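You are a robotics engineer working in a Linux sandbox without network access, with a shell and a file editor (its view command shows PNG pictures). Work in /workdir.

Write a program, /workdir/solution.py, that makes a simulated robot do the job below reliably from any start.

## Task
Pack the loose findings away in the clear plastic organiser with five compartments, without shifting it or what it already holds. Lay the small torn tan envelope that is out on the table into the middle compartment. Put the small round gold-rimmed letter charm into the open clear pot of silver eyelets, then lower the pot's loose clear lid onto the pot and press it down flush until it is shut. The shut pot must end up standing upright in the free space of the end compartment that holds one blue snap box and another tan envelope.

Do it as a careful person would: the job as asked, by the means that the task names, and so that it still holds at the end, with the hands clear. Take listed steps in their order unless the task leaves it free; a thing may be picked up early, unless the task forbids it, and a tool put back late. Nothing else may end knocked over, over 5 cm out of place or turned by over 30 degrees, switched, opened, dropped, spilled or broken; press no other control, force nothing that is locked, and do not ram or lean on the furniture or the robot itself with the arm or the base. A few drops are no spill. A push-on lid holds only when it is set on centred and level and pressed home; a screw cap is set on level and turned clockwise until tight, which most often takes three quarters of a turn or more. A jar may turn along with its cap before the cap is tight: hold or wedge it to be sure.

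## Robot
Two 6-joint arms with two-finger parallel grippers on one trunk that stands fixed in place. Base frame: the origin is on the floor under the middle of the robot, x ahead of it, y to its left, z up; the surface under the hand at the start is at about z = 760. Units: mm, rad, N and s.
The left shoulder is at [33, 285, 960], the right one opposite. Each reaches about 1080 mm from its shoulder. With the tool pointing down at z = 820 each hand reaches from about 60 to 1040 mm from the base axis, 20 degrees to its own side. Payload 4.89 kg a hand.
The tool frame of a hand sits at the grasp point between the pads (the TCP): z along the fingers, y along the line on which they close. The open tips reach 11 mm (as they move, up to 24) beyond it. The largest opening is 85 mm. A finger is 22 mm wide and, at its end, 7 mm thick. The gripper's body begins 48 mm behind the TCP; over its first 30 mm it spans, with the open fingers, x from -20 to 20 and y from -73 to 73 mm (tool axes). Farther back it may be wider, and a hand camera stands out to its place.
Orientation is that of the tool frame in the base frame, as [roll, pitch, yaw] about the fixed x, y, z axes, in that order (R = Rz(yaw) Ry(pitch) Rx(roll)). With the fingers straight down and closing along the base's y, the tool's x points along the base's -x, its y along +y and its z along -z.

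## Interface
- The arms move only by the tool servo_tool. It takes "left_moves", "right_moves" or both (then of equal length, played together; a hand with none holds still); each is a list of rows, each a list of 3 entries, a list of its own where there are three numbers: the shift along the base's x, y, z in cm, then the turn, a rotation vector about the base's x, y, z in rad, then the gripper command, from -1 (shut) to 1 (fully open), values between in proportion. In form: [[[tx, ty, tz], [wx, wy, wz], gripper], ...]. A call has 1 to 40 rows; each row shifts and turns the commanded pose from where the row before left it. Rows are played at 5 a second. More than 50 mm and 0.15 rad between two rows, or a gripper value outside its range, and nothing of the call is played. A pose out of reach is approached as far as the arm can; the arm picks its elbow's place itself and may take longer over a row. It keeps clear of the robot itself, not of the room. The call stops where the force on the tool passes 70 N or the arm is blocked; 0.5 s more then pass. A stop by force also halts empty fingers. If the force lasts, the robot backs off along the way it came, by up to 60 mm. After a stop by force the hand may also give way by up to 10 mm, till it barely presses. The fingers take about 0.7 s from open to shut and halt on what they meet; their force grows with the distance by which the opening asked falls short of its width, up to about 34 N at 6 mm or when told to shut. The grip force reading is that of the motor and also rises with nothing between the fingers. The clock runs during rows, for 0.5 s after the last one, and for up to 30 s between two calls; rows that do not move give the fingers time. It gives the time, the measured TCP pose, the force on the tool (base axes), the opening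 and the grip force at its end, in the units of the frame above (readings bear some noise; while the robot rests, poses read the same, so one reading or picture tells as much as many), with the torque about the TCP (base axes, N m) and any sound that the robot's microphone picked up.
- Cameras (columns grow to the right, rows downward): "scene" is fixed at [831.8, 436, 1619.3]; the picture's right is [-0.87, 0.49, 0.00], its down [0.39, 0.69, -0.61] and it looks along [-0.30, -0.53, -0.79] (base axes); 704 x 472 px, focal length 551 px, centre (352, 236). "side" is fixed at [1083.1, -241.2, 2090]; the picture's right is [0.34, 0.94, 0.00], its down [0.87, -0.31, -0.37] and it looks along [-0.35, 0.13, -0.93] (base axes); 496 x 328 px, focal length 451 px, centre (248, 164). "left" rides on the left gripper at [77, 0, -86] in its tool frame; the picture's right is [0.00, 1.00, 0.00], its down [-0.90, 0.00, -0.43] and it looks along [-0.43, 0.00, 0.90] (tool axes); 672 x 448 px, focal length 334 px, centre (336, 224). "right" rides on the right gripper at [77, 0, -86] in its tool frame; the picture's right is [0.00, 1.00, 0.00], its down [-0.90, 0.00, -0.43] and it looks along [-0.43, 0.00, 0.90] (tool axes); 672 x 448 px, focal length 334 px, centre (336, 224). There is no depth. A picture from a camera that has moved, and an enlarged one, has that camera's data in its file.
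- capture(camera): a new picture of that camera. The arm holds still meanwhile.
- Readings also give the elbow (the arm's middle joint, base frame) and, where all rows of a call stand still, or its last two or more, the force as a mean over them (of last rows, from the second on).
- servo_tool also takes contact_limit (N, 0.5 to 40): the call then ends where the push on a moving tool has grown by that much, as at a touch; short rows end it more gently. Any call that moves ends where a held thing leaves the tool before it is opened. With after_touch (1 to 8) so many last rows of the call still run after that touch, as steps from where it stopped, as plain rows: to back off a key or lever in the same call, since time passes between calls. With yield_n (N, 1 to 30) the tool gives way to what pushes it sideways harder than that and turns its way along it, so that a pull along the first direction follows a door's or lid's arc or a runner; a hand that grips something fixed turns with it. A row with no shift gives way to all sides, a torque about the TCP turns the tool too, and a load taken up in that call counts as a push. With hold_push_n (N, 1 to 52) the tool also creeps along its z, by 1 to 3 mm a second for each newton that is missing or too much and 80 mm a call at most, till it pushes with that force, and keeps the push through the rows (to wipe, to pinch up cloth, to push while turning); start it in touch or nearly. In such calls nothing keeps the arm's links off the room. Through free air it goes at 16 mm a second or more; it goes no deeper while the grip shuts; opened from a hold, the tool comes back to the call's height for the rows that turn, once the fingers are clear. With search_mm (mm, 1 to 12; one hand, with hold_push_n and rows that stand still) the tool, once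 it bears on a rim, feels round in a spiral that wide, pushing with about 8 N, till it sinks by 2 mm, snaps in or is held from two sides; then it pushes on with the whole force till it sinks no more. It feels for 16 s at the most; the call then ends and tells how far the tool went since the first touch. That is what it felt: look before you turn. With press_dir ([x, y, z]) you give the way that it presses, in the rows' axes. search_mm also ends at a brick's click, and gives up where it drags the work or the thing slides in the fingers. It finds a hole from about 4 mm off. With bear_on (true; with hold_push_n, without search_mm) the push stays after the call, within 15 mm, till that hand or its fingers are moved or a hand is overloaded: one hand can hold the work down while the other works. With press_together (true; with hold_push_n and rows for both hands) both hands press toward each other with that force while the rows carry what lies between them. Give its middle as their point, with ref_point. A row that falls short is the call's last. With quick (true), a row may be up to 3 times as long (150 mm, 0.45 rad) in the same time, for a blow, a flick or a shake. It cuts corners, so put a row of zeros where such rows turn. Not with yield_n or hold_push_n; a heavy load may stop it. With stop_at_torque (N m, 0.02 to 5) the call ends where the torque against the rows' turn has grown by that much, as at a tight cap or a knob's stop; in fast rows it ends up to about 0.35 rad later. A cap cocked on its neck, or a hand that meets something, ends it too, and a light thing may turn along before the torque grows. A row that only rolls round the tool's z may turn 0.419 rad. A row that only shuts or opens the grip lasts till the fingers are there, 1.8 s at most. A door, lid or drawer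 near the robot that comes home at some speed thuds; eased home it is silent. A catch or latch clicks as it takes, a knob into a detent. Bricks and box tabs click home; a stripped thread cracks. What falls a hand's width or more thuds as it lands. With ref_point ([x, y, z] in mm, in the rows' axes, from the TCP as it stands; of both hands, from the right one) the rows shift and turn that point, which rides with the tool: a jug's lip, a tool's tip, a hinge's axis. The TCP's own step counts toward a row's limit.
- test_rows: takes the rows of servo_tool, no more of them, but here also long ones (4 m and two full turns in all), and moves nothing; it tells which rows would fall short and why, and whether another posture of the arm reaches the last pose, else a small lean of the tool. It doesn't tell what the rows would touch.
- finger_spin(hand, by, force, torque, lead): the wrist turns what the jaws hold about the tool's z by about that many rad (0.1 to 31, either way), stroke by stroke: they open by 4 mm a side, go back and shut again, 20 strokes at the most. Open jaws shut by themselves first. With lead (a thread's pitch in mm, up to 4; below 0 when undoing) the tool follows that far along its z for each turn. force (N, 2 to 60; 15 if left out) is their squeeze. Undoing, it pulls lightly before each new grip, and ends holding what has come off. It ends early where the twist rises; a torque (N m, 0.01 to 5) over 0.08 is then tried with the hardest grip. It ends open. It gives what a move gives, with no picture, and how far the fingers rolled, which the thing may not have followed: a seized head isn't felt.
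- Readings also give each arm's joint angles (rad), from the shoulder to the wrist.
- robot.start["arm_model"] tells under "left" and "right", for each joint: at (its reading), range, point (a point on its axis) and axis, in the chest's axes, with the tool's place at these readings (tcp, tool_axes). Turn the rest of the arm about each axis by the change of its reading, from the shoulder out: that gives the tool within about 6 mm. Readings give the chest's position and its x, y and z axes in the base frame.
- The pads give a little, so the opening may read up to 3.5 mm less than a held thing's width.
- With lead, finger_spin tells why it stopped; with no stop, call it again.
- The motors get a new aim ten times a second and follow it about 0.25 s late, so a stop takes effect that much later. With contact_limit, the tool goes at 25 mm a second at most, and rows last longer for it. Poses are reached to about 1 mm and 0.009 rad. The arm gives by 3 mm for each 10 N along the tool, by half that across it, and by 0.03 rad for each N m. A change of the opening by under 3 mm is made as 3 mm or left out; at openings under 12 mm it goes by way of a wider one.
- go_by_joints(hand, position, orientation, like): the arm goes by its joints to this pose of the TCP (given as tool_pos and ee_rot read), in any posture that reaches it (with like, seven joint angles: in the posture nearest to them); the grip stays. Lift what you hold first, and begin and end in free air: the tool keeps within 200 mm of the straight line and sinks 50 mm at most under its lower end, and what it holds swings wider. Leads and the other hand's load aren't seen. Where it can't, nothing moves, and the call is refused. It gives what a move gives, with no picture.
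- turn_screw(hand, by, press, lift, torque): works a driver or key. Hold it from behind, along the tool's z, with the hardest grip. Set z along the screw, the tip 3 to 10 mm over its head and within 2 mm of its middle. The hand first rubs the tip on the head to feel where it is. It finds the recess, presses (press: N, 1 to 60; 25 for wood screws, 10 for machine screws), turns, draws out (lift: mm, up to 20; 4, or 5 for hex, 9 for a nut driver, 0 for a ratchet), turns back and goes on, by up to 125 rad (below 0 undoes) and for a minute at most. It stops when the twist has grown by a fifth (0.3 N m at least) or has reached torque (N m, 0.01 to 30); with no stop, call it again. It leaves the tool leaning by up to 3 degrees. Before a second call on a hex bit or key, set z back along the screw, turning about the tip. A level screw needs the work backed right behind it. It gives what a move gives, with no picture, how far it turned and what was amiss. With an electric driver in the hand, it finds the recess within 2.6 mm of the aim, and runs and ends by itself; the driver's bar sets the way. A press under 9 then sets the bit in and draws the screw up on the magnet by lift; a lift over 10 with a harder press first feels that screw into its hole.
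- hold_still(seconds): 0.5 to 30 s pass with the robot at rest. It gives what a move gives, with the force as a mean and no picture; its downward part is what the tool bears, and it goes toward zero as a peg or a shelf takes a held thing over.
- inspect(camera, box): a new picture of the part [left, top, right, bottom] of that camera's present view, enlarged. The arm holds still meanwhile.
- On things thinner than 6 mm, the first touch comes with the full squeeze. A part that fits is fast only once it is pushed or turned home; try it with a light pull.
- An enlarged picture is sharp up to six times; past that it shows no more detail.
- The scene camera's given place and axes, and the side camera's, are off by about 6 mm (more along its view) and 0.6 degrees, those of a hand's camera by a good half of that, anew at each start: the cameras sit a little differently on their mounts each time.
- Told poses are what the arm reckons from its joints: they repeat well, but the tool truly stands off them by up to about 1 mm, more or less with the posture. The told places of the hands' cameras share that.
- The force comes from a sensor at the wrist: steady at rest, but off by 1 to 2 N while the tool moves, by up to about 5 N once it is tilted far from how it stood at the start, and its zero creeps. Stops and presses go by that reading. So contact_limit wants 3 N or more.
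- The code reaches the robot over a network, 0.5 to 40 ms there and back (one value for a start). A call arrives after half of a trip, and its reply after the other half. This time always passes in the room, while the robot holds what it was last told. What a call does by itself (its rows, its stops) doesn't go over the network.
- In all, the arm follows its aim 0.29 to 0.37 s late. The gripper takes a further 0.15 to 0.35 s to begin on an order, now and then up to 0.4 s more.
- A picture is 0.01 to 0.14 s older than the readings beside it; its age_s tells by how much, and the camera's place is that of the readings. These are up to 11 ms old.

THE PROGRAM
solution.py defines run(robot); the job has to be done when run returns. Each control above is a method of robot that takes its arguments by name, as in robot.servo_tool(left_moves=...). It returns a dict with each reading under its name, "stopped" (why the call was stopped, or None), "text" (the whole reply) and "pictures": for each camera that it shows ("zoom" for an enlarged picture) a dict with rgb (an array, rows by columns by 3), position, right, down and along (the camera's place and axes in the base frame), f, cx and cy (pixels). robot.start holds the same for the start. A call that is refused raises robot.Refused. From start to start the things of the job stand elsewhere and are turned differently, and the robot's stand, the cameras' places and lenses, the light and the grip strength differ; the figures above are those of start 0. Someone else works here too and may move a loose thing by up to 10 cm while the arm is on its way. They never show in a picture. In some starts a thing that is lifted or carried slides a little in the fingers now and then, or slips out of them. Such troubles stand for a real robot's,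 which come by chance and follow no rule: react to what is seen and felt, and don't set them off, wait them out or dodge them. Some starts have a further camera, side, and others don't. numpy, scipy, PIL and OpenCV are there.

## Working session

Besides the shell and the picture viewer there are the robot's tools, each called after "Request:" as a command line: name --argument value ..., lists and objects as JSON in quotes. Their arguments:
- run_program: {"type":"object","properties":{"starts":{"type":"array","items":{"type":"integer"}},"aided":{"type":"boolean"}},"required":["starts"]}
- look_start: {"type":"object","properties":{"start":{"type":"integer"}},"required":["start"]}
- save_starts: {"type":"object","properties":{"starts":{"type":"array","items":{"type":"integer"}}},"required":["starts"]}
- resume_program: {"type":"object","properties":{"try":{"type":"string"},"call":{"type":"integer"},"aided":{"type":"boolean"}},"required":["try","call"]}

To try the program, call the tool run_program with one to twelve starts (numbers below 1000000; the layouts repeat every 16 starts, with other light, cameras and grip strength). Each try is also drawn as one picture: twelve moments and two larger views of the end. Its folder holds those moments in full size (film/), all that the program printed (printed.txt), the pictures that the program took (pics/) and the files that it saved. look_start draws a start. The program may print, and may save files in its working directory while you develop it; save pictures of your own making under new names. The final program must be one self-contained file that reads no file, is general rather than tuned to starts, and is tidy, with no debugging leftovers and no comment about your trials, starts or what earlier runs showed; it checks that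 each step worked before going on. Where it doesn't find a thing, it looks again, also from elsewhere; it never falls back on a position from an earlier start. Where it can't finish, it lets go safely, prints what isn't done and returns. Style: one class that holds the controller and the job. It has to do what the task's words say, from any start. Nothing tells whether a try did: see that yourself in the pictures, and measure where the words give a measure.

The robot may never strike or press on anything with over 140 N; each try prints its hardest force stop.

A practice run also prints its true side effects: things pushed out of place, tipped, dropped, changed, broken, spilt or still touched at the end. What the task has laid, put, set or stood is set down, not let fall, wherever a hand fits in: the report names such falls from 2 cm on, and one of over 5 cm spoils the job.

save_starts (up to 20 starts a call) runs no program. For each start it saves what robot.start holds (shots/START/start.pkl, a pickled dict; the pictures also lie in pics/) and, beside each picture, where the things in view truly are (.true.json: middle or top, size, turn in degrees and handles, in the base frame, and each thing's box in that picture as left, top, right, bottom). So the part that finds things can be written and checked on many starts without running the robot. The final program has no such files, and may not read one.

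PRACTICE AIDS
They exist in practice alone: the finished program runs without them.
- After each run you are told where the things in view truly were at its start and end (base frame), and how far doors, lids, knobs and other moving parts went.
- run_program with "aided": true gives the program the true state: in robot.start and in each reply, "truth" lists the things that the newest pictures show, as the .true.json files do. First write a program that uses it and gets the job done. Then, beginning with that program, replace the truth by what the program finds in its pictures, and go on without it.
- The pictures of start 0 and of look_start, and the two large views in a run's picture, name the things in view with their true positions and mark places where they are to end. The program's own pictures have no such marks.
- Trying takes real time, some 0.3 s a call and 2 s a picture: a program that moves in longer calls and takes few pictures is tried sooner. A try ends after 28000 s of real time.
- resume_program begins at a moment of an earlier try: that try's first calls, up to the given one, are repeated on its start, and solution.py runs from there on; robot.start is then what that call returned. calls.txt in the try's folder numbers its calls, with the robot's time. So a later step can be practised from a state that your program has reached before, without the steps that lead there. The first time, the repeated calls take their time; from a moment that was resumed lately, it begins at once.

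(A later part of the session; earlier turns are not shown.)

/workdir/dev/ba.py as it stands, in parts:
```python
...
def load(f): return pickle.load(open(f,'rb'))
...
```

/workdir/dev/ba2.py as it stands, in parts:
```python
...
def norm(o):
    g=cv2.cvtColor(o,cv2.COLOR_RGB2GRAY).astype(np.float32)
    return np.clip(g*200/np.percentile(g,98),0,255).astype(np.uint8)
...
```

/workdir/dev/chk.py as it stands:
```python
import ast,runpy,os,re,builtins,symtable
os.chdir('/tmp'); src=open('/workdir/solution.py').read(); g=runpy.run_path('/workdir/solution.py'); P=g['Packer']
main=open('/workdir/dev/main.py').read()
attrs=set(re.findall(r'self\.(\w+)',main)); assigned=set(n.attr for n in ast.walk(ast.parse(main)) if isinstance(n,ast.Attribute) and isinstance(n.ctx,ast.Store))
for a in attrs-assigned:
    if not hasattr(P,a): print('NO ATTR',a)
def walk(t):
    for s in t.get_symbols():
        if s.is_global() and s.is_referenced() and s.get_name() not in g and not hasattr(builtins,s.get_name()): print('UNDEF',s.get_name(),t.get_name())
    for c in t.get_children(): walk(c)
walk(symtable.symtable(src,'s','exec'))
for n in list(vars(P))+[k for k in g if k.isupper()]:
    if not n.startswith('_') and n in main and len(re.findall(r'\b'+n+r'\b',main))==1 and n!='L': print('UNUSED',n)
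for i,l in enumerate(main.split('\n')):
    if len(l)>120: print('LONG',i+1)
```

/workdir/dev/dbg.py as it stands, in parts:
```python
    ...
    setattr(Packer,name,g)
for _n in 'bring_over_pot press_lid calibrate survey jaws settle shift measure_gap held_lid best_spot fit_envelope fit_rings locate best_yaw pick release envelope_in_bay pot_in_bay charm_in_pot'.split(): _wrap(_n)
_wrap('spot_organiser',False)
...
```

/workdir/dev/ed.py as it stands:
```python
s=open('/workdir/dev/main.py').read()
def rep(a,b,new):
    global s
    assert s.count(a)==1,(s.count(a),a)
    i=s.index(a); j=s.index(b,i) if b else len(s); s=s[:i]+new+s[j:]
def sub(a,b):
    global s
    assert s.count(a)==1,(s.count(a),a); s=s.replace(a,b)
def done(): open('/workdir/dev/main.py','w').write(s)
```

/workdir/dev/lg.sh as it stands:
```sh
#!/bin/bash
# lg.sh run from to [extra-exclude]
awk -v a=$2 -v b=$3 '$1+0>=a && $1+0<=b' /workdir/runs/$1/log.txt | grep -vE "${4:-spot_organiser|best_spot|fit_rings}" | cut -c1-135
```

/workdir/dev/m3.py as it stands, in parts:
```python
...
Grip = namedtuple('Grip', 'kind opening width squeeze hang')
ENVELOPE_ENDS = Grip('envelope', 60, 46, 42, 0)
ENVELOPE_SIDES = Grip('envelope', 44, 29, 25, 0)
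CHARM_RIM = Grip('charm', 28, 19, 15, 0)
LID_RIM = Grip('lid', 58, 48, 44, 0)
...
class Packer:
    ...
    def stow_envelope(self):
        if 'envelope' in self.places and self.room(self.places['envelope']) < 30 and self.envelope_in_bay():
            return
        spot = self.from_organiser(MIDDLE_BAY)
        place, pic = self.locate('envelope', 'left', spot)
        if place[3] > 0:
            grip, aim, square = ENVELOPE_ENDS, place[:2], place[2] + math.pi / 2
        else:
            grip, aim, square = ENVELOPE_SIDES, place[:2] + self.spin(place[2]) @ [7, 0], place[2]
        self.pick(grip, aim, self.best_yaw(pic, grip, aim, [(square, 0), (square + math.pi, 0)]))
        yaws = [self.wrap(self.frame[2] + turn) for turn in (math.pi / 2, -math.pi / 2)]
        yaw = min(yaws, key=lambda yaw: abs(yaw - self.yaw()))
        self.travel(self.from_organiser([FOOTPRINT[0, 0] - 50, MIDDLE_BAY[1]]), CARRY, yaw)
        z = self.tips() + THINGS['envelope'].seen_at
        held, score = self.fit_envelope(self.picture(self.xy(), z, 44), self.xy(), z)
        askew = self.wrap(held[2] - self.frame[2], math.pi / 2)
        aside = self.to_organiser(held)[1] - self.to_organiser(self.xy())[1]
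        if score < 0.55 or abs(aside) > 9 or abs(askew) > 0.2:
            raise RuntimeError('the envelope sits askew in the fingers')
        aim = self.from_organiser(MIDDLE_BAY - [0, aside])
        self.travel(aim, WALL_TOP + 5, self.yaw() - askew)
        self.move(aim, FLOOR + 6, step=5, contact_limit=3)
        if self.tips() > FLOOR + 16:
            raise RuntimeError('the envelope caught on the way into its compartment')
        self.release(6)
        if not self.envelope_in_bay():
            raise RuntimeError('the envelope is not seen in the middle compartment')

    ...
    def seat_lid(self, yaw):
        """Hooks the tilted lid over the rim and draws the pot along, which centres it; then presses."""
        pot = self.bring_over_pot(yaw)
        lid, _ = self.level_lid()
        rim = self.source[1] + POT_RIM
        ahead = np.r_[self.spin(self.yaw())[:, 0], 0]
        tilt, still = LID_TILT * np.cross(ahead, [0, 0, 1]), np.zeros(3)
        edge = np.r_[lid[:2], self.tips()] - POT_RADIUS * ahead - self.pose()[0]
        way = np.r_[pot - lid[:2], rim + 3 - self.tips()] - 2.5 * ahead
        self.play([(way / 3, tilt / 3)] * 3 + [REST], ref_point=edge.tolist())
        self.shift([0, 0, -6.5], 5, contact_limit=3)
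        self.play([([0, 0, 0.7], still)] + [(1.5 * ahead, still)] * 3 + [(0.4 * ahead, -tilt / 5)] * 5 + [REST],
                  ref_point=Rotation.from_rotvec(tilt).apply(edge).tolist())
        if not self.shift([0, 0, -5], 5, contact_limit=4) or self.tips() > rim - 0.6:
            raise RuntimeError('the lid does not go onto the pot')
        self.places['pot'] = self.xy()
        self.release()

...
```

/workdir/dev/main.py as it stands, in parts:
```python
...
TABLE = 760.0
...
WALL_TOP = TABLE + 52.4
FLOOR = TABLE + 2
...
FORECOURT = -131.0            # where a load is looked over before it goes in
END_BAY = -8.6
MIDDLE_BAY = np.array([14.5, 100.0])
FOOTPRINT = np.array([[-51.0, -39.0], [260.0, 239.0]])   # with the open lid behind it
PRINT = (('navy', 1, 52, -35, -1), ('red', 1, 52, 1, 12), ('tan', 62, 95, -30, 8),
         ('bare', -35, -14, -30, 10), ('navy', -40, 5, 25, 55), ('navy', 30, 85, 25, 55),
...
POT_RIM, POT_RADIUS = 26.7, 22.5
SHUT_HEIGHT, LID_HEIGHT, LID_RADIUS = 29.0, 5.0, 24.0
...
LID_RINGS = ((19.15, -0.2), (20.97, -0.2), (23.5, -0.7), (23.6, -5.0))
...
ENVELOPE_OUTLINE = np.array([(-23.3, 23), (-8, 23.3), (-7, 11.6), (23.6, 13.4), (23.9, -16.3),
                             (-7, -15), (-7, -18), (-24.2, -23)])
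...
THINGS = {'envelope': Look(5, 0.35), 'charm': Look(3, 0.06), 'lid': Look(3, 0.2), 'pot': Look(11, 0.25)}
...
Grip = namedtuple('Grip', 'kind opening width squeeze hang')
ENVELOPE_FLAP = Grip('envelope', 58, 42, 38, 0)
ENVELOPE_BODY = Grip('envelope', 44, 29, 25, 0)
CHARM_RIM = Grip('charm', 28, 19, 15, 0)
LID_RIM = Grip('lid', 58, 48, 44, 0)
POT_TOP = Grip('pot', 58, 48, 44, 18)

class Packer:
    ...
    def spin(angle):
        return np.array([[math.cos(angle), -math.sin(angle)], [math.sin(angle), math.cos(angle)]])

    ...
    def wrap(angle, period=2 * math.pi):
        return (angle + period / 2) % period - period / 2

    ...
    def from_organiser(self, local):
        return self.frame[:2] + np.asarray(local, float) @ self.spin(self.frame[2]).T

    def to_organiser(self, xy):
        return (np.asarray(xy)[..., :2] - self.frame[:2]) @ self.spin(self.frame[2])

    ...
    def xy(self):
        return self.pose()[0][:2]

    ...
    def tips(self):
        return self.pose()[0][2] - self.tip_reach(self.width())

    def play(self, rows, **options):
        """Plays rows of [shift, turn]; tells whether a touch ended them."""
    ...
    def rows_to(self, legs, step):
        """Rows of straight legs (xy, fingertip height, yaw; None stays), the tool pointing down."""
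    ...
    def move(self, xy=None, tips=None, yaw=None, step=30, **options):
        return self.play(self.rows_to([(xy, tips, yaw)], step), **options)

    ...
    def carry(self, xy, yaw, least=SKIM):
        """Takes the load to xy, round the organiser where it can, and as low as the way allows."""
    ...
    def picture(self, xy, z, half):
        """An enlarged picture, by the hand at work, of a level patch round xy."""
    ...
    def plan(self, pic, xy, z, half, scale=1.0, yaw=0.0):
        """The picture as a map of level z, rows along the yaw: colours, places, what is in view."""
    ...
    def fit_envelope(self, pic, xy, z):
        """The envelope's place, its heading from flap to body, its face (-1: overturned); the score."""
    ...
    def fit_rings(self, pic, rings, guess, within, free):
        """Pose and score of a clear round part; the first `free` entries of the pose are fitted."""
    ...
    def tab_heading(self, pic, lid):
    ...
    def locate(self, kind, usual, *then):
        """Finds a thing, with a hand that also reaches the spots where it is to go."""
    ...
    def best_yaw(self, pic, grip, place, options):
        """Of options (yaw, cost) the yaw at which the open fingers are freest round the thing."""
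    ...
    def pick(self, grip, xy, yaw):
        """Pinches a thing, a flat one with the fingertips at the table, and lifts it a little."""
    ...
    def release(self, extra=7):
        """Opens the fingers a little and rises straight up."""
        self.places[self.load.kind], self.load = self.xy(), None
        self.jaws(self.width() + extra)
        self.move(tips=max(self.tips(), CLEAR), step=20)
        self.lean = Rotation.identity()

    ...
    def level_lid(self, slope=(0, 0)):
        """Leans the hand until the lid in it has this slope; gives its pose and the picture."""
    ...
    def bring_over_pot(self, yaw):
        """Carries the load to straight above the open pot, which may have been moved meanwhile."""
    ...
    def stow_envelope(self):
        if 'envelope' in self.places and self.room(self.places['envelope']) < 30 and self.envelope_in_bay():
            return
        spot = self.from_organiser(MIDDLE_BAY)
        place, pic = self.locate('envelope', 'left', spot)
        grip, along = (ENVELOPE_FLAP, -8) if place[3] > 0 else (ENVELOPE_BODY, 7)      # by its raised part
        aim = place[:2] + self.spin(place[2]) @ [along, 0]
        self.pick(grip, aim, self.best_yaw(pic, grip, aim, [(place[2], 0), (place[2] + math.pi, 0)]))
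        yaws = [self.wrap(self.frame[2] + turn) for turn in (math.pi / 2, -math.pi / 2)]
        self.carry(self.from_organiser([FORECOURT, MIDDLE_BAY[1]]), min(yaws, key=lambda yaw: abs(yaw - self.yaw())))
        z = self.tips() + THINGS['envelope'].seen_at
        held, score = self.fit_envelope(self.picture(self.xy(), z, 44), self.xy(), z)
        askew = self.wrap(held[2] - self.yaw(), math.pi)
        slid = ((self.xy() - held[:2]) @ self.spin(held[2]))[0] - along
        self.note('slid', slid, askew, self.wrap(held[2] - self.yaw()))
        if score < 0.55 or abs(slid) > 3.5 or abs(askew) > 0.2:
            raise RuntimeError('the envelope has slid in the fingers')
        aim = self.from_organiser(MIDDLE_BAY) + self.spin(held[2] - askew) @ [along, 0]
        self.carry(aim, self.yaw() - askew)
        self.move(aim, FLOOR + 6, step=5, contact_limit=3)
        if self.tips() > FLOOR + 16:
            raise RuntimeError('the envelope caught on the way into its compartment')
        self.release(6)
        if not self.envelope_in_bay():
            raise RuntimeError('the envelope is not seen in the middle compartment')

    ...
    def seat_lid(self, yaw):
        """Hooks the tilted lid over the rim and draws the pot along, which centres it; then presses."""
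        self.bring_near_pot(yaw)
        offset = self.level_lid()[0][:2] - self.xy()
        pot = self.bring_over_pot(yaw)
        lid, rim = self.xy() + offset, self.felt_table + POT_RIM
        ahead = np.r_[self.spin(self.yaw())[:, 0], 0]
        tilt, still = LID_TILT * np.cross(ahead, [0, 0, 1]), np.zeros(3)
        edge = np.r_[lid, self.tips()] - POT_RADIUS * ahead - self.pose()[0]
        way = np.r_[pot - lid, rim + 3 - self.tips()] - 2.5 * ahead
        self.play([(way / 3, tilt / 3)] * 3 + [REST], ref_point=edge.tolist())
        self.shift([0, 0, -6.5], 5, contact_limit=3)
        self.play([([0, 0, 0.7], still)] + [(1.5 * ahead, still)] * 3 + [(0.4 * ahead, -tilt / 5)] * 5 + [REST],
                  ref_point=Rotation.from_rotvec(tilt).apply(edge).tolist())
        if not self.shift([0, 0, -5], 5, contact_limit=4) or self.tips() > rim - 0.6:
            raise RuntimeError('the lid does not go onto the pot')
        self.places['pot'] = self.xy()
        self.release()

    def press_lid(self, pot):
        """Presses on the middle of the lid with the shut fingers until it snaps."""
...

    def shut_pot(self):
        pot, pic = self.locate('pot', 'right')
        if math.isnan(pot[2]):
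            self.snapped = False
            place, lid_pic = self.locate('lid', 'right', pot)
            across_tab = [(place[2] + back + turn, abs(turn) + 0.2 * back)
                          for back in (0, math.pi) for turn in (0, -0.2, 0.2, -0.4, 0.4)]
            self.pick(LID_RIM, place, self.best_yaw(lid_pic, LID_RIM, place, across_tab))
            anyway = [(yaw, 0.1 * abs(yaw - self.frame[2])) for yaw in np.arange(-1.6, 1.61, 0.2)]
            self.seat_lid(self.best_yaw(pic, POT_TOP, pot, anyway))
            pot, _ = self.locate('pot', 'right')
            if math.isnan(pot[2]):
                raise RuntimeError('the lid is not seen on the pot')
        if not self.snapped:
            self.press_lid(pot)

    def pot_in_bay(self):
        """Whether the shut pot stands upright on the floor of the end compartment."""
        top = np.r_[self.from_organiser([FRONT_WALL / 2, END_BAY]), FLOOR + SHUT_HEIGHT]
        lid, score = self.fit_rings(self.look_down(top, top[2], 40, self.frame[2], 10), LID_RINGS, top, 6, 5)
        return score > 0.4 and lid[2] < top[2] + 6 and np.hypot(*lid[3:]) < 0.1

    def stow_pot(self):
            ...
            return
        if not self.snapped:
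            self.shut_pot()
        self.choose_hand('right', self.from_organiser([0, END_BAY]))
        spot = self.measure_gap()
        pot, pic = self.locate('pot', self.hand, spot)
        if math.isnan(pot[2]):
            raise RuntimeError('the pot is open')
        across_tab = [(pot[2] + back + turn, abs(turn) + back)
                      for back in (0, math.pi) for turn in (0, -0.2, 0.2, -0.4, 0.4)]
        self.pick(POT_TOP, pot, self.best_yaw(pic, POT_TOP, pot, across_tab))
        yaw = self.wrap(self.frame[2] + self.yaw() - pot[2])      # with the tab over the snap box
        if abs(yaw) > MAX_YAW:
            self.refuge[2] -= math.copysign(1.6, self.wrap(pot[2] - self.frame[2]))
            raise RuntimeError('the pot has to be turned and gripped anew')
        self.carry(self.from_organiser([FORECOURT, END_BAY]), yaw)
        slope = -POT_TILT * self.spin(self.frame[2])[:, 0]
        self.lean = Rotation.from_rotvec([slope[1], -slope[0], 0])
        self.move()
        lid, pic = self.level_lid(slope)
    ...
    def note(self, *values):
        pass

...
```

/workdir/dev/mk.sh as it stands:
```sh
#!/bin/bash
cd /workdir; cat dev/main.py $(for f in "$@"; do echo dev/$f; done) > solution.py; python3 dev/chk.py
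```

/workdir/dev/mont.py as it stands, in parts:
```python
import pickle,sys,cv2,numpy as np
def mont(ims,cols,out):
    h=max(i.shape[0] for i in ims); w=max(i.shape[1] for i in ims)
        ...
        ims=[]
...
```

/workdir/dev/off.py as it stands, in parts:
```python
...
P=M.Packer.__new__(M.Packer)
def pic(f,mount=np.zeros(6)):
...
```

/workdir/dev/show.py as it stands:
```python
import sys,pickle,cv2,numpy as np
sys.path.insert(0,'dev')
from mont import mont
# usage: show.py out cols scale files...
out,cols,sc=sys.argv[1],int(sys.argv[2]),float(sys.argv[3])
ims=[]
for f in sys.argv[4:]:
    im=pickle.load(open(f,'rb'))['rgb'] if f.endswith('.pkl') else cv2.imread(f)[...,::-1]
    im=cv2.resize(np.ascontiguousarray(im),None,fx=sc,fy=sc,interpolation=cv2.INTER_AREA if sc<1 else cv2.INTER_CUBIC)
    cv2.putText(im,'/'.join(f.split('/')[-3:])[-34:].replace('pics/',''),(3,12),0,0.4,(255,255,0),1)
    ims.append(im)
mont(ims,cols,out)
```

```bash
cd /workdir && dev/lg.sh 028_start4 200 330 "spot_org|best_spot|carry" | head -60; grep -E "pick|release" runs/028_start[256]/log.txt | grep "lid\|pot" | cut -c1-100
```

```text
200s jaws 23.00 -> None [535.10 -336.80] 787.80 w 22.80 0.10 F 0.50 
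202s release 4 -> None
203s fit_rings [537.01 -334.19 789.00] 13 3 -> ([536.05 -338.01 789.11 0.000 0.000] 0.10)
203s fit_rings [537.01 -334.19 786.70] 13 2 -> ([534.28 -336.40 786.70 0.000 0.000] 0.95)
203s locate pot right -> ([534.28 -336.40 nan] .)
203s charm_in_pot -> True
205s fit_rings [536.75 -334.88 789.00] 13 3 -> ([537.67 -328.80 789.38 0.000 0.000] 0.07)
205s fit_rings [536.75 -334.88 786.70] 13 2 -> ([534.27 -336.25 786.70 0.000 0.000] 0.95)
205s locate pot right -> ([534.27 -336.25 nan] .)
210s fit_rings [550.29 19.14 765.00] 5 3 -> ([549.37 19.34 765.02 0.000 0.000] 0.97)
213s fit_rings [551.03 19.58 765.00] 5 3 -> ([550.03 19.57 765.18 0.000 0.000] 0.90)
213s locate lid right [534.27 -336.25 nan] -> ([550.03 19.57 0.035] .)
213s best_yaw lid [550.03 19.57 0.035] -> 0.03
215s jaws 58 -> None [598.80 19.00] 850.04 w 58.10 0.10 F 0.50 
223s shift 10 -> True [550.40 20.00] 760.04 w 58.10 0.10 F 1.10 
224s shift -> False [549.60 19.60] 761.94 w 58.10 0.00 F 0.30 
225s jaws 44 -> None [549.60 19.60] 760.34 w 47.90 17.90 F 0.70 
226s pick lid [550.03 19.57 0.035] 0.03 -> None
226s best_yaw pot [534.27 -336.25 nan] -> -0.00
229s fit_rings [537.80 -266.10 774.44] 4 5 -> ([538.16 -266.43 774.32 -0.007 -0.001] 0.90)
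229s held_lid -> ([538.16 -266.43 774.32 -0.007 -0.001] .) rel [0.36 -0.33 4.88]
232s fit_rings [534.27 -336.25 787.70] 4 2 -> ([534.18 -336.56 787.70 0.000 0.000] 0.38)
232s bring_over_pot -0.00 -> [534.27 -336.25]
235s shift 5 -> False [526.40 -336.50] 786.79 w 47.60 18.00 F 0.80 
239s shift 5 -> True [537.80 -336.10] 781.99 w 47.60 18.70 F 0.90 
241s jaws 54.60 -> None [537.80 -336.20] 783.21 w 54.70 0.10 F 0.00 
242s release -> None
244s fit_rings [531.56 -338.10 789.00] 13 3 -> ([538.83 -336.46 787.32 0.000 0.000] 0.52)
244s locate pot right -> ([538.83 -336.46 2.55] .)
246s jaws 0 -> None [586.60 -335.60] 840.96 w 0.00 19.90 F 0.40 
250s shift 10 -> True [538.60 -336.70] 791.86 w 0.00 15.80 F 1.20 
258s press_lid [538.83 -336.46 2.55] -> None
260s fit_rings [531.85 -339.19 789.00] 13 3 -> ([540.52 -336.55 791.18 0.000 0.000] 0.53)
260s locate pot right -> ([540.52 -336.55 1.78] .)
262s jaws 0 -> None [588.00 -336.50] 845.56 w 0.00 20.10 F 0.10 
265s shift 10 -> True [540.70 -336.60] 791.86 w 0.00 16.00 F 1.10 
273s press_lid [540.52 -336.55 1.78] -> None
279s measure_gap -> [696.97 -9.60] [719.49 -1.09 -0.004] [-22.48 -8.60]
282s fit_rings [532.20 -338.82 789.00] 13 3 -> ([542.94 -336.30 790.54 0.000 0.000] 0.56)
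282s locate pot right [696.97 -9.60] -> ([542.94 -336.30 -3.11] .)
282s best_yaw pot [542.94 -336.30 -3.11] -> 0.03
284s jaws 58 -> None [590.00 -336.50] 850.24 w 58.10 0.10 F 0.00 
291s jaws 44 -> None [543.20 -336.50] 777.29 w 47.60 18.00 F 0.60 
292s pick pot [542.94 -336.30 -3.11] 0.03 -> None
299s jaws 54.60 -> None [543.20 -336.50] 788.31 w 54.70 0.10 F 0.30 
300s release -> None
305s fit_rings [547.61 -322.31 789.00] 13 3 -> ([533.99 -326.59 789.20 0.000 0.000] 0.08)
305s fit_rings [547.61 -322.31 786.70] 13 2 -> ([544.76 -334.95 786.70 0.000 0.000] 0.22)
329s survey -> None [718.42 -0.55 -0.004] (envelope ([904.50 -169.60] [863.50 -178.60])) (charm ([535.40 -341.80])) (lid ([552.40 -348.
runs/028_start2/log.txt:243s pick lid [549.22 -28.90 0.035] 0.03 -> None
runs/028_start2/log.txt:290s pick pot [418.41 -222.76 0.000] 0.00 -> None
runs/028_start5/log.txt:207s pick lid [599.78 -31.49 0.035] 0.03 -> None
runs/028_start6/log.txt:256s pick lid [599.65 -30.11 0.035] 0.03 -> None
runs/028_start6/log.txt:307s pick pot [511.91 -215.91 0.000] 0.00 -> None
```

```bash
cd /workdir && for r in 028_start2 028_start5 028_start6 026_start3 026_start5 026_start6 024_start2; do echo $r; grep -A9 "pick lid" runs/$r/log.txt | grep -E "held_lid|bring_over" | cut -c1-110| tail -2;  grep -E "shift 5|press_lid" runs/$r/log.txt | cut -c1-80; done; grep -n "23[2-9]\.\|24[0-4]\." runs/028_start4/calls.txt | head -20
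```

```text
028_start2
246s held_lid -> ([454.14 -164.31 775.74 0.002 -0.010] .) rel [-0.36 0.99 5.69]
248s bring_over_pot -0.00 -> [413.92 -222.66]
251s shift 5 -> False [406.70 -224.00] 786.66 w 48.00 18.90 F 1.10 
255s shift 5 -> True [418.30 -223.60] 784.76 w 48.00 19.20 F 0.90 
270s press_lid [418.29 -223.01 0.000] -> None
028_start5
210s held_lid -> ([641.65 -243.99 775.89 -0.010 -0.001] .) rel [0.55 -0.99 6.03]
212s bring_over_pot 0.20 -> [655.16 -311.44]
216s shift 5 -> False [648.00 -311.60] 786.66 w 48.00 20.30 F 0.30 
220s shift 5 -> True [658.40 -309.40] 784.46 w 48.00 20.30 F 1.90 
236s press_lid [658.90 -310.53 0.21] -> None
028_start6
258s held_lid -> ([538.08 -153.65 775.56 -0.006 -0.015] .) rel [-0.12 -0.25 5.58]
260s bring_over_pot -0.00 -> [507.23 -216.33]
264s shift 5 -> False [500.90 -215.80] 787.47 w 48.10 20.10 F 0.10 
267s shift 5 -> True [511.60 -215.90] 785.47 w 48.10 20.30 F 0.70 
283s press_lid [511.63 -215.86 0.000] -> None
026_start3
296s bring_over_pot -0.00 -> [497.27 41.19]
296s held_lid -> ([497.27 42.03 803.14 -0.004 -0.003] .) rel [0.47 0.43 5.00]
300s shift 5 -> False [490.50 40.50] 786.34 w 47.90 18.90 F -0.10 
304s shift 5 -> True [501.50 40.80] 783.74 w 47.90 18.80 F 1.40 
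319s press_lid [501.14 41.24 0.035] -> None
026_start5
368s bring_over_pot -0.00 -> [655.27 -311.46]
368s held_lid -> ([655.37 -312.24 804.65 0.002 -0.010] .) rel [-0.33 -0.84 6.69]
373s shift 5 -> False [647.60 -310.60] 786.66 w 48.00 20.00 F 0.40 
377s shift 5 -> True [659.40 -310.80] 784.46 w 48.00 20.10 F 1.60 
026_start6
249s bring_over_pot 0.20 -> [506.67 -216.21]
249s held_lid -> ([505.84 -216.64 804.34 0.002 -0.010] .) rel [-0.36 -0.24 6.46]
252s shift 5 -> False [500.30 -217.50] 787.67 w 48.10 20.10 F -0.40 
256s shift 5 -> True [511.30 -215.30] 784.87 w 48.10 19.80 F 0.90 
272s press_lid [510.73 -215.34 0.21] -> None
024_start2
228s bring_over_pot -0.00 -> [413.91 -222.90]
228s held_lid -> ([413.29 -222.89 804.66 -0.012 0.001] .) rel [-0.61 0.21 6.10]
231s shift 5 -> False [407.80 -222.80] 786.86 w 48.00 18.50 F 1.50 
235s shift 5 -> True [418.30 -223.20] 783.76 w 48.00 18.90 F -0.20 snap
152:152 233.4 s servo_tool
153:153 235.2 s servo_tool
154:154 237.8 s servo_tool
155:155 239.3 s servo_tool
156:156 240.8 s servo_tool
157:157 242.4 s servo_tool
158:158 243.7 s servo_tool
159:159 243.7 s inspect
160:160 243.8 s inspect
```

```bash
cd /workdir && ls runs/028_start4/pics/1[4-9]*.png | tr '\n' ' '; python3 dev/show.py /tmp/a.png 2 0.9 runs/028_start4/pics/{149,151,160,168}_zoom.png 2>&1 | tail -1
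```

```text
runs/028_start4/pics/148_zoom.png runs/028_start4/pics/153_zoom.png runs/028_start4/pics/154_zoom.png runs/028_start4/pics/158_zoom.png runs/028_start4/pics/159_zoom.png runs/028_start4/pics/161_zoom.png runs/028_start4/pics/162_zoom.png runs/028_start4/pics/164_zoom.png runs/028_start4/pics/165_zoom.png runs/028_start4/pics/177_zoom.png runs/028_start4/pics/179_zoom.png runs/028_start4/pics/188_zoom.png runs/028_start4/pics/189_zoom.png runs/028_start4/pics/199_zoom.png TypeError: 'NoneType' object is not subscriptable
```

```bash
cd /workdir && python3 - <<'E'
import json,glob
for f in sorted(glob.glob('runs/028_start4/pics/1[4-9]*.json')):
    if 'true' in f: continue
    d=json.load(open(f)); print(f[-13:-10],[round(v) for v in d['position']],end='; ')
E
python3 dev/show.py /tmp/a.png 2 0.9 runs/028_start4/pics/{158,159,165,179}_zoom.png
```

```text
148 [456, -337, 907]; 153 [506, -336, 954]; 154 [506, -336, 954]; 158 [507, -337, 954]; 159 [507, -337, 954]; 161 [524, 25, 1249]; 162 [524, 25, 1249]; 164 [522, 19, 954]; 165 [522, 19, 954]; 177 [461, -266, 876]; 179 [457, -337, 905]; 188 [509, -336, 950]; 189 [509, -336, 949]; 199 [511, -336, 954]; 
```

View /tmp/a.png

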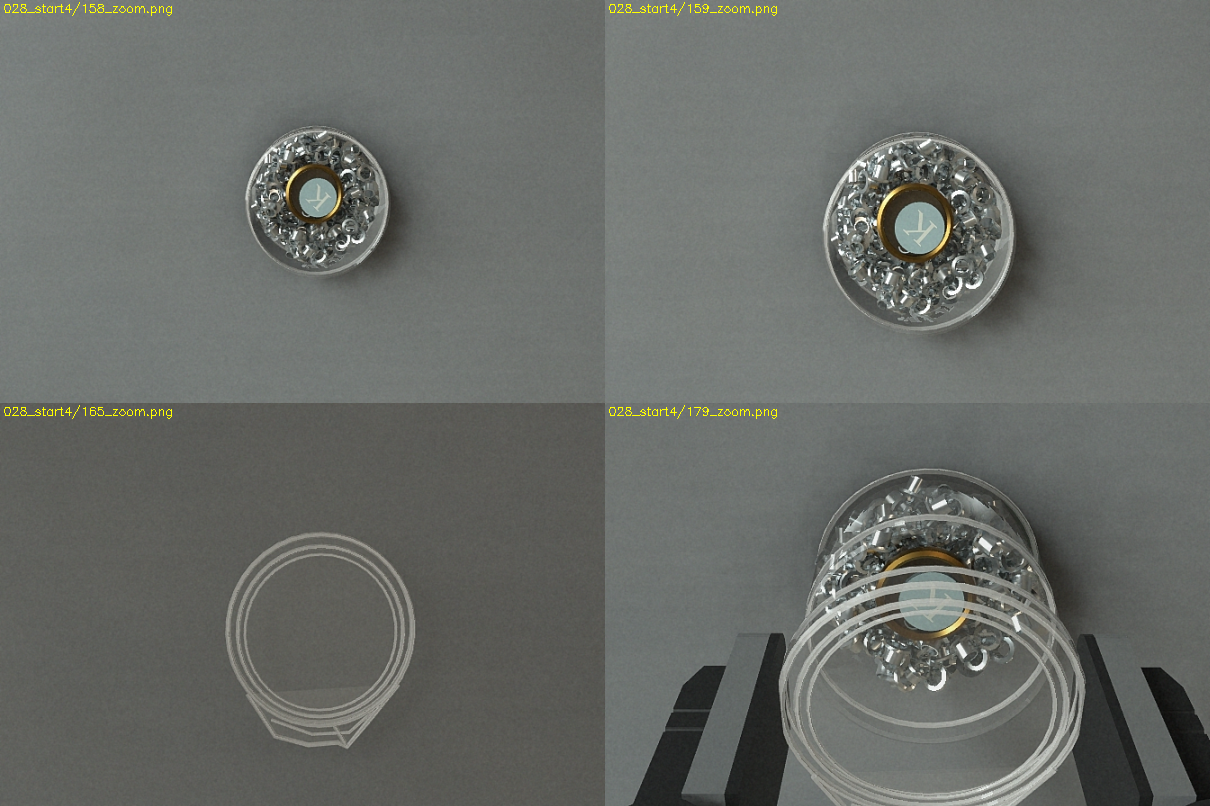

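```bash
cd /workdir && ls runs/028_start4/pics/2[0-3]*.png | xargs -n1 basename | tr '\n' ' '; python3 dev/show.py /tmp/a.png 2 0.9 runs/028_start4/pics/{189,199}_zoom.png $(ls runs/028_start4/pics/2[0-3]*.png | sed -n '5p;7p')
```

```text
200_zoom.png 209_zoom.png 211_zoom.png 213_zoom.png 214_zoom.png 228_zoom.png 230_zoom.png 231_zoom.png 233_zoom.png 235_zoom.png 237_zoom.png 239_zoom.png 
```

View /tmp/a.png

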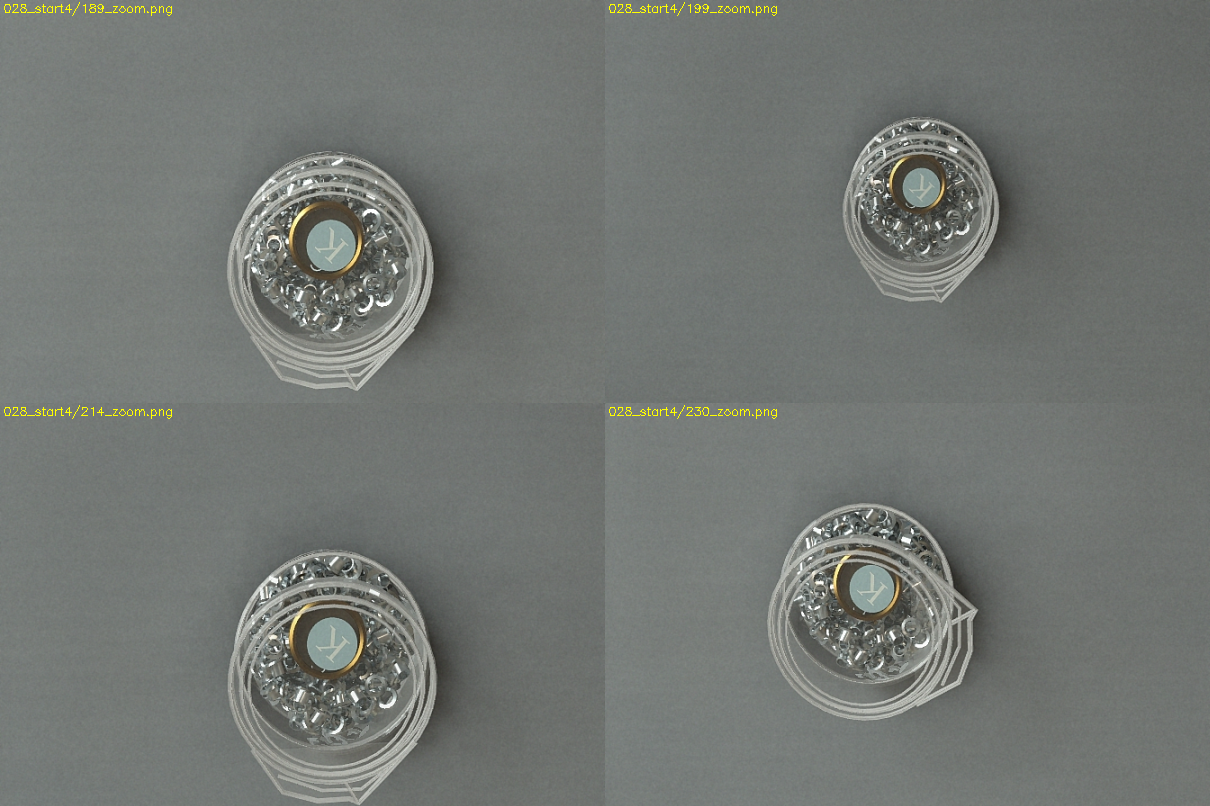

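```bash
cd /workdir && grep calibrate runs/028_start4/log.txt | cut -c1-120; cat > /tmp/t.py <<'E'
import sys,glob,re; sys.path.insert(0,'/workdir/dev')
from off import *
P.yaw=lambda:0.0
l=[x for x in open('/workdir/runs/028_start4/log.txt') if 'calibrate' in x and 'right' in x][0]
m=[float(v) for v in re.findall(r'\[(.*?)\]',l)[0].split()]
for n,g in((177,[537.8,-266.1,774.4]),(179,[534.3,-336.3,803])):
    p=pic(f'/workdir/runs/028_start4/pics/{n}_zoom.png',m); r,s=P.fit_rings(p,M.LID_RINGS,np.array(g),4,5); print(n,r.round(3),round(s,2),(r[:3]-p['position']).round(1))
for n,g in((189,[538.8,-336.3,791]),(199,[540,-336.3,791]),(214,[543,-336,791]),(230,[548,-336,791])):
    p=pic(f'/workdir/runs/028_start4/pics/{n}_zoom.png',m); r,s=P.fit_rings(p,M.LID_RINGS,np.array(g),7,5); r2,s2=P.fit_rings(p,M.RIM_RING,np.array([535,-336,786.7]),10,2); print(n,r.round(3),round(s,2),r2[:2].round(1),round(s2,2))
E
python3 /tmp/t.py
```

```text
64s calibrate -> None left [0.46 0.37 -1.16 -0.005 0.002 0.005] [718.42 -0.55 -0.004]
140s calibrate -> None right [-3.22 -1.33 -1.69 0.004 -0.005 -0.003] [719.11 -0.91 -0.004]
177 [ 5.38185e+02 -2.66487e+02  7.74336e+02 -7.00000e-03 -1.00000e-03] 0.9 [  77.3   -0.2 -102.1]
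179 [ 5.35351e+02 -3.36952e+02  8.05606e+02 -7.10000e-02  1.00000e-03] 0.81 [ 78.2   0.3 -99.1]
189 [ 5.38850e+02 -3.36561e+02  7.90227e+02 -1.42000e-01 -2.00000e-03] 0.82 [ 534.2 -336.5] 0.79
199 [ 5.40394e+02 -3.36568e+02  7.90617e+02 -1.56000e-01 -2.00000e-03] 0.83 [ 534.5 -336.5] 0.89
214 [ 5.42879e+02 -3.36343e+02  7.90302e+02 -1.66000e-01 -1.00000e-03] 0.85 [ 535.3 -336.4] 0.91
230 [ 5.44454e+02 -3.39195e+02  7.90444e+02 -1.80000e-01  3.00000e-02] 0.84 [ 535.1 -337.1] 0.89
```

```bash
cd /workdir && cat > /tmp/t.py <<'E'
import sys,glob,re; sys.path.insert(0,'/workdir/dev')
from off import *
from mont import mont
ims=[]
for n in (177,179):
    p=pic(f'/workdir/runs/028_start4/pics/{n}_zoom.png'); c=p['position']+[77.3,0,-102]
    col,_,v=P.plan(p,c,c[2],38,8); ims.append(np.clip(col*v[...,None]*110,0,255).astype(np.uint8))
mont(ims,2,'/tmp/a.png')
E
python3 /tmp/t.py
```

```text
(no output)
```

View /tmp/a.png

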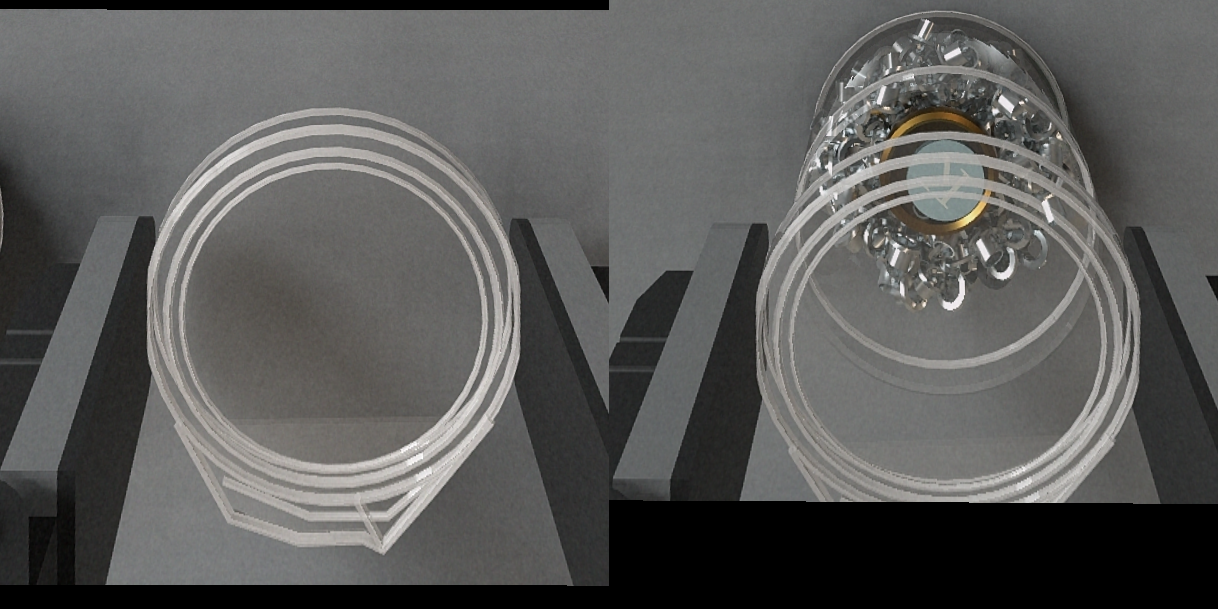

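```bash
cd /workdir
cat > /tmp/t.py <<'E'
import sys,glob,re,time; sys.path.insert(0,'/workdir/dev')
from off import *
np.set_printoptions(suppress=True,precision=2)
for run in ('028_start2','028_start5','028_start6','026_start3','026_start5','026_start6','028_start4'):
    L=open(f'/workdir/runs/{run}/log.txt').read().split('\n')
    m=[float(v) for v in re.findall(r'\[(.*?)\]',[x for x in L if 'calibrate' in x and 'right' in x][0])[0].split()]
    i=[k for k,x in enumerate(L) if 'shift 5 -> True' in x][0]
    c=[float(v) for v in re.findall(r'\[(.*?)\]',L[i])[0].split()]
    seq=[]
    for f in sorted(glob.glob(f'/workdir/runs/{run}/pics/*_zoom.json')):
        d=json.load(open(f)); p=np.array(d['position'])
        if abs(p[0]+28-c[0])<14 and abs(p[1]-c[1])<14 and 940<p[2]<965 and d['f']>700: seq.append(f[:-5]+'.png')
    for f in seq[-4:] if run!='028_start4' else seq[-7:]:
        p=pic(f,m); o=[]
        for yaw in (0,1.57):
            P.yaw=lambda:yaw; t=time.time(); r,s=P.fit_rings(p,M.LID_RINGS,np.r_[c,791],12,5); o+=[r-[*c,789,0,0],round(s,2)]
        print(run[-8:],f[-12:-9],*o,round(time.time()-t,1))
E
python3 /tmp/t.py
```

```text
8_start2 151 [-3.14 -0.68  1.07 -0.1  -0.04] 0.19 [-2.37  1.56 -0.46  0.04 -0.21] 0.19 3.0
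8_start2 155 [-3.51 -0.88 -0.28  0.11  0.04] 0.16 [-3.52 -0.79 -1.97 -0.09  0.15] 0.21 2.8
8_start2 185 [-0.04  0.72  1.74 -0.   -0.01] 0.79 [-0.04  0.73  1.75 -0.   -0.01] 0.79 2.7
8_start2 199 [ 0.07  0.94  0.53  0.01 -0.  ] 0.78 [ 0.08  0.94  0.52  0.01 -0.  ] 0.78 3.5
8_start5 101 [ 3.4   4.9  -0.33 -0.    0.08] 0.13 [ 3.41  4.9  -0.35 -0.    0.08] 0.13 3.0
8_start5 127 [ 9.84  3.17 -4.59 -0.01 -0.02] 0.1 [-2.47 -3.26 -3.9   0.11  0.04] 0.16 2.8
8_start5 131 [ 7.95  6.01  1.71 -0.25 -0.02] 0.12 [-3.14 -4.26  4.02 -0.08  0.01] 0.15 3.1
8_start5 162 [ 0.41 -1.04  1.87  0.01 -0.01] 0.85 [ 0.41 -1.04  1.86  0.01 -0.01] 0.85 3.0
8_start6 166 [-3.44 -2.03  4.06 -0.2  -0.02] 0.15 [-2.38  0.57  1.28 -0.02  0.08] 0.12 2.9
8_start6 170 [-3.17 -1.78 -2.26 -0.11  0.03] 0.17 [-2.61 -0.55  1.74 -0.03 -0.2 ] 0.16 2.9
8_start6 200 [-0.02 -0.07  1.91  0.03  0.  ] 0.84 [-0.02 -0.07  1.92  0.03  0.  ] 0.84 2.7
8_start6 214 [ 0.32 -0.03  0.61  0.01 -0.  ] 0.81 [ 0.32 -0.04  0.6   0.01 -0.  ] 0.81 3.4
6_start3 207 [-2.27 -1.64  3.31 -0.27  0.05] 0.12 [-5.58 -2.45  3.42 -0.05  0.21] 0.15 3.2
6_start3 211 [-2.26 -1.04 -3.3  -0.32  0.06] 0.15 [-4.19 -2.27  3.29 -0.14  0.11] 0.2 2.7
6_start3 239 [-0.36  0.44  1.02  0.01  0.  ] 0.81 [-0.36  0.45  1.01  0.01 -0.  ] 0.81 3.1
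6_start3 253 [ 0.08  0.95  0.19  0.01 -0.  ] 0.8 [ 0.08  0.96  0.19  0.   -0.  ] 0.8 3.0
6_start5 243 [ 1.68  9.46  5.16  0.3  -0.02] 0.11 [ 5.37 -2.37  1.65 -0.09  0.15] 0.12 2.3
6_start5 247 [ 6.56 -8.48 -3.63  0.08  0.06] 0.1 [  8.61 -10.51  -3.5    0.04   0.04] 0.12 3.1
6_start5 275 [-0.11 -1.02  1.85  0.01 -0.01] 0.85 [-0.12 -1.02  1.83  0.01 -0.02] 0.85 2.9
6_start5 284 [-0.11 -0.88  1.86  0.01 -0.01] 0.86 [-0.11 -0.88  1.86  0.01 -0.01] 0.86 2.0
6_start6 416 [-0.06  0.7   1.14  0.01 -0.  ] 0.81 [-0.05  0.7   1.13  0.01 -0.  ] 0.81 1.9
6_start6 440 [-0.15  0.62  1.38  0.01 -0.  ] 0.81 [-0.16  0.62  1.38  0.01 -0.  ] 0.81 3.1
6_start6 464 [ 0.03  0.41  1.31  0.01 -0.01] 0.81 [ 0.03  0.4   1.3   0.01 -0.01] 0.81 3.1
6_start6 488 [ 0.69 -0.19  1.32  0.01 -0.  ] 0.82 [ 0.68 -0.19  1.31  0.01 -0.  ] 0.82 2.6
8_start4 389 [12.35 -2.38  2.15 -0.12 -0.01] 0.45 [10.29 -2.67  5.32 -0.05  0.01] 0.32 3.2
8_start4 433 [13.19 -2.57  0.76 -0.12  0.02] 0.46 [10.65 -2.26  2.22  0.15 -0.04] 0.32 2.6
8_start4 476 [13.16 -2.49  0.85 -0.12  0.02] 0.46 [10.43 -2.42  3.07  0.14 -0.02] 0.32 2.8
8_start4 520 [10.48 -2.58  5.48 -0.06 -0.01] 0.32 [10.45 -2.58  5.59 -0.06 -0.01] 0.32 2.8
8_start4 564 [12.89 -2.4   1.43 -0.13  0.  ] 0.47 [10.39 -2.46  2.73  0.16 -0.  ] 0.3 2.4
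8_start4 607 [11.16 -2.31  1.86  0.15 -0.04] 0.32 [11.11 -2.47  1.84  0.17 -0.  ] 0.32 2.8
8_start4 651 [11.07 -2.4   2.32  0.13 -0.03] 0.32 [10.67 -2.64  5.45 -0.05  0.  ] 0.32 2.1
```

```bash
cd /workdir && cat > /tmp/e.py <<'E'
import sys; sys.path.insert(0,'/workdir/dev')
from ed import *
sub("""ENVELOPE_FLAP = Grip('envelope', 58, 42, 38, 0)
ENVELOPE_BODY = Grip('envelope', 44, 29, 25, 0)
""","""ENVELOPE_ENDS = Grip('envelope', 60, 46, 42, 0)
ENVELOPE_SIDES = Grip('envelope', 44, 29, 25, 0)
""")
sub("""POT_TOP = Grip(""","""LID_ON_POT = Grip('lid', 72, 48, 44, 23)
POT_TOP = Grip(""")
sub("MIDDLE_BAY = np.array([14.5, 100.0])\n","MIDDLE_BAY = np.array([14.5, 100.0])\nBAY_WIDTH = 52.5\n")
rep("        grip, along = (ENVELOPE_FLAP","        if self.tips() > FLOOR + 16:",'''        if place[3] > 0:
            grip, aim, square = ENVELOPE_ENDS, place[:2], place[2] + math.pi / 2
        else:
            grip, aim, square = ENVELOPE_SIDES, place[:2] + self.spin(place[2]) @ [7, 0], place[2]
        self.pick(grip, aim, self.best_yaw(pic, grip, aim, [(square, 0), (square + math.pi, 0)]))
        yaws = [self.wrap(self.frame[2] + turn) for turn in (math.pi / 2, -math.pi / 2)]
        self.carry(self.from_organiser([FORECOURT, MIDDLE_BAY[1]]), min(yaws, key=lambda yaw: abs(yaw - self.yaw())))
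        z = self.tips() + THINGS['envelope'].seen_at
        held, score = self.fit_envelope(self.picture(self.xy(), z, 44), self.xy(), z)
        outline = held[:2] + ENVELOPE_OUTLINE * [1, held[3]] @ self.spin(held[2]).T
        across = self.to_organiser(outline)[:, 1] - self.to_organiser(self.xy())[1]
        aside = (across.min() + across.max()) / 2
        self.note('aside', aside, np.ptp(across), self.wrap(held[2] - self.yaw()), self.yaw(), score)
        if score < 0.55 or np.ptp(across) > BAY_WIDTH - 3.5 or abs(aside) > np.linalg.norm(aim - place[:2]) + 3:
            raise RuntimeError('the envelope has slid in the fingers')
        aim = self.from_organiser(MIDDLE_BAY - [0, aside])
        self.play(self.rows_to([(None, WALL_TOP + 4, None), (aim, None, None), (None, WALL_TOP - 6, None)], 30))
        self.move(aim, FLOOR + 6, step=5, contact_limit=3)
''')
sub("""        offset = self.level_lid()[0][:2] - self.xy()
        pot = self.bring_over_pot(yaw)
        lid, rim = self.xy() + offset, self.felt_table + POT_RIM
""","""        pot = self.bring_over_pot(yaw)
        lid, rim = self.level_lid()[0], self.felt_table + POT_RIM
        if abs(lid[2] - self.tips() - LID_HEIGHT - 0.7) > 2.2:
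            raise RuntimeError('the lid has slid in the fingers')
""")
sub("edge = np.r_[lid, self.tips()]","edge = np.r_[lid[:2], self.tips()]")
sub("way = np.r_[pot - lid, rim + 3","way = np.r_[pot - lid[:2], rim + 3")
sub("self.places['pot'] = self.xy()\n        self.release()","self.places['pot'] = self.xy()\n        self.release()")
rep("    def shut_pot(self):","    def pot_in_bay(self):",'''    def pick_by_lid(self, grip, place, pic):
        """Takes the lid, or the shut pot, with the fingers clear of the lid's tab."""
        across_tab = [(place[2] + back + turn, abs(turn) + back)
                      for back in (0, math.pi) for turn in (0, -0.2, 0.2, -0.4, 0.4)]
        self.pick(grip, place, self.best_yaw(pic, grip, place, across_tab))

    def check_pot(self):
        """The pot's place and picture; a lid that lies askew on it is taken off."""
        pot, pic = self.locate('pot', 'right')
        lid, score = self.fit_rings(pic, LID_RINGS, np.r_[pot[:2], TABLE + SHUT_HEIGHT + 2], 13, 5)
        if score > 0.4 and np.hypot(*lid[3:]) > 0.055:
            refuge = self.refuge
            self.pick_by_lid(LID_ON_POT, np.r_[lid[:2], self.tab_heading(pic, lid)], pic)
            self.load, self.refuge = LID_RIM, refuge
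            raise RuntimeError('the lid lay askew on the pot')
        return pot, pic

    def shut_pot(self):
        pot, pic = self.check_pot()
        if math.isnan(pot[2]):
            self.snapped = False
            self.pick_by_lid(LID_RIM, *self.locate('lid', 'right', pot))
            anyway = [(yaw, 0.1 * abs(yaw - self.frame[2])) for yaw in np.arange(-1.6, 1.61, 0.2)]
            self.seat_lid(self.best_yaw(pic, POT_TOP, pot, anyway))
            pot, _ = self.check_pot()
            if math.isnan(pot[2]):
                raise RuntimeError('the lid is not seen on the pot')
        if not self.snapped:
            self.press_lid(pot)

''')
rep("        across_tab = [(pot[2] + back","        yaw = self.wrap(self.frame[2] + self.yaw() - pot[2])","        self.pick_by_lid(POT_TOP, pot, pic)\n")
sub("""        if math.isnan(pot[2]):
            raise RuntimeError('the pot is open')""","""        if math.isnan(pot[2]):
            self.snapped = False
            raise RuntimeError('the pot is open')""")
done()
E
python3 /tmp/e.py; sed -i "s/for _n in 'bring_over_pot/for _n in 'draw_clear check_pot bring_over_pot/" dev/dbg.py; dev/mk.sh dbg.py; grep -E "NOTE|held_lid|settle|pot_in_bay" runs/028_start[26]/log.txt | tail -12 | cut -c12-150
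```

```text
art2/log.txt:246s held_lid -> ([454.14 -164.31 775.74 0.002 -0.010] .) rel [-0.36 0.99 5.69]
art2/log.txt:294s held_lid -> ([587.57 -58.20 797.98 -0.056 -0.004] .) rel [-0.53 0.40 10.87]
art2/log.txt:299s held_lid -> ([699.72 -57.39 825.26 -0.063 0.007] .) rel [-0.68 0.61 10.45]
art2/log.txt:303s settle [697.27 -58.56] [0.35 1.20] 0.00 -> None [697.40 -58.70] 814.51 w 47.70 19.40 F -0.10 
art2/log.txt:307s pot_in_bay -> True
art6/log.txt:89s NOTE slid 1.57 -0.14 -0.14 TRUE [2.99 -2.51 6.17] 4
art6/log.txt:146s NOTE slid 0.34 -0.07 -0.07 TRUE [6.80 -1.59 5.46] 1
art6/log.txt:258s held_lid -> ([538.08 -153.65 775.56 -0.006 -0.015] .) rel [-0.12 -0.25 5.58]
art6/log.txt:310s held_lid -> ([635.99 -58.17 800.26 -0.063 -0.004] .) rel [-0.31 0.028 11.88]
art6/log.txt:316s held_lid -> ([748.00 -58.42 826.84 -0.062 0.001] .) rel [-0.20 -0.32 11.57]
art6/log.txt:318s settle [745.09 -57.59] [0.35 1.20] -0.01 -> None [745.10 -56.90] 815.07 w 47.50 5.80 F 0.10 
art6/log.txt:322s pot_in_bay -> True
```

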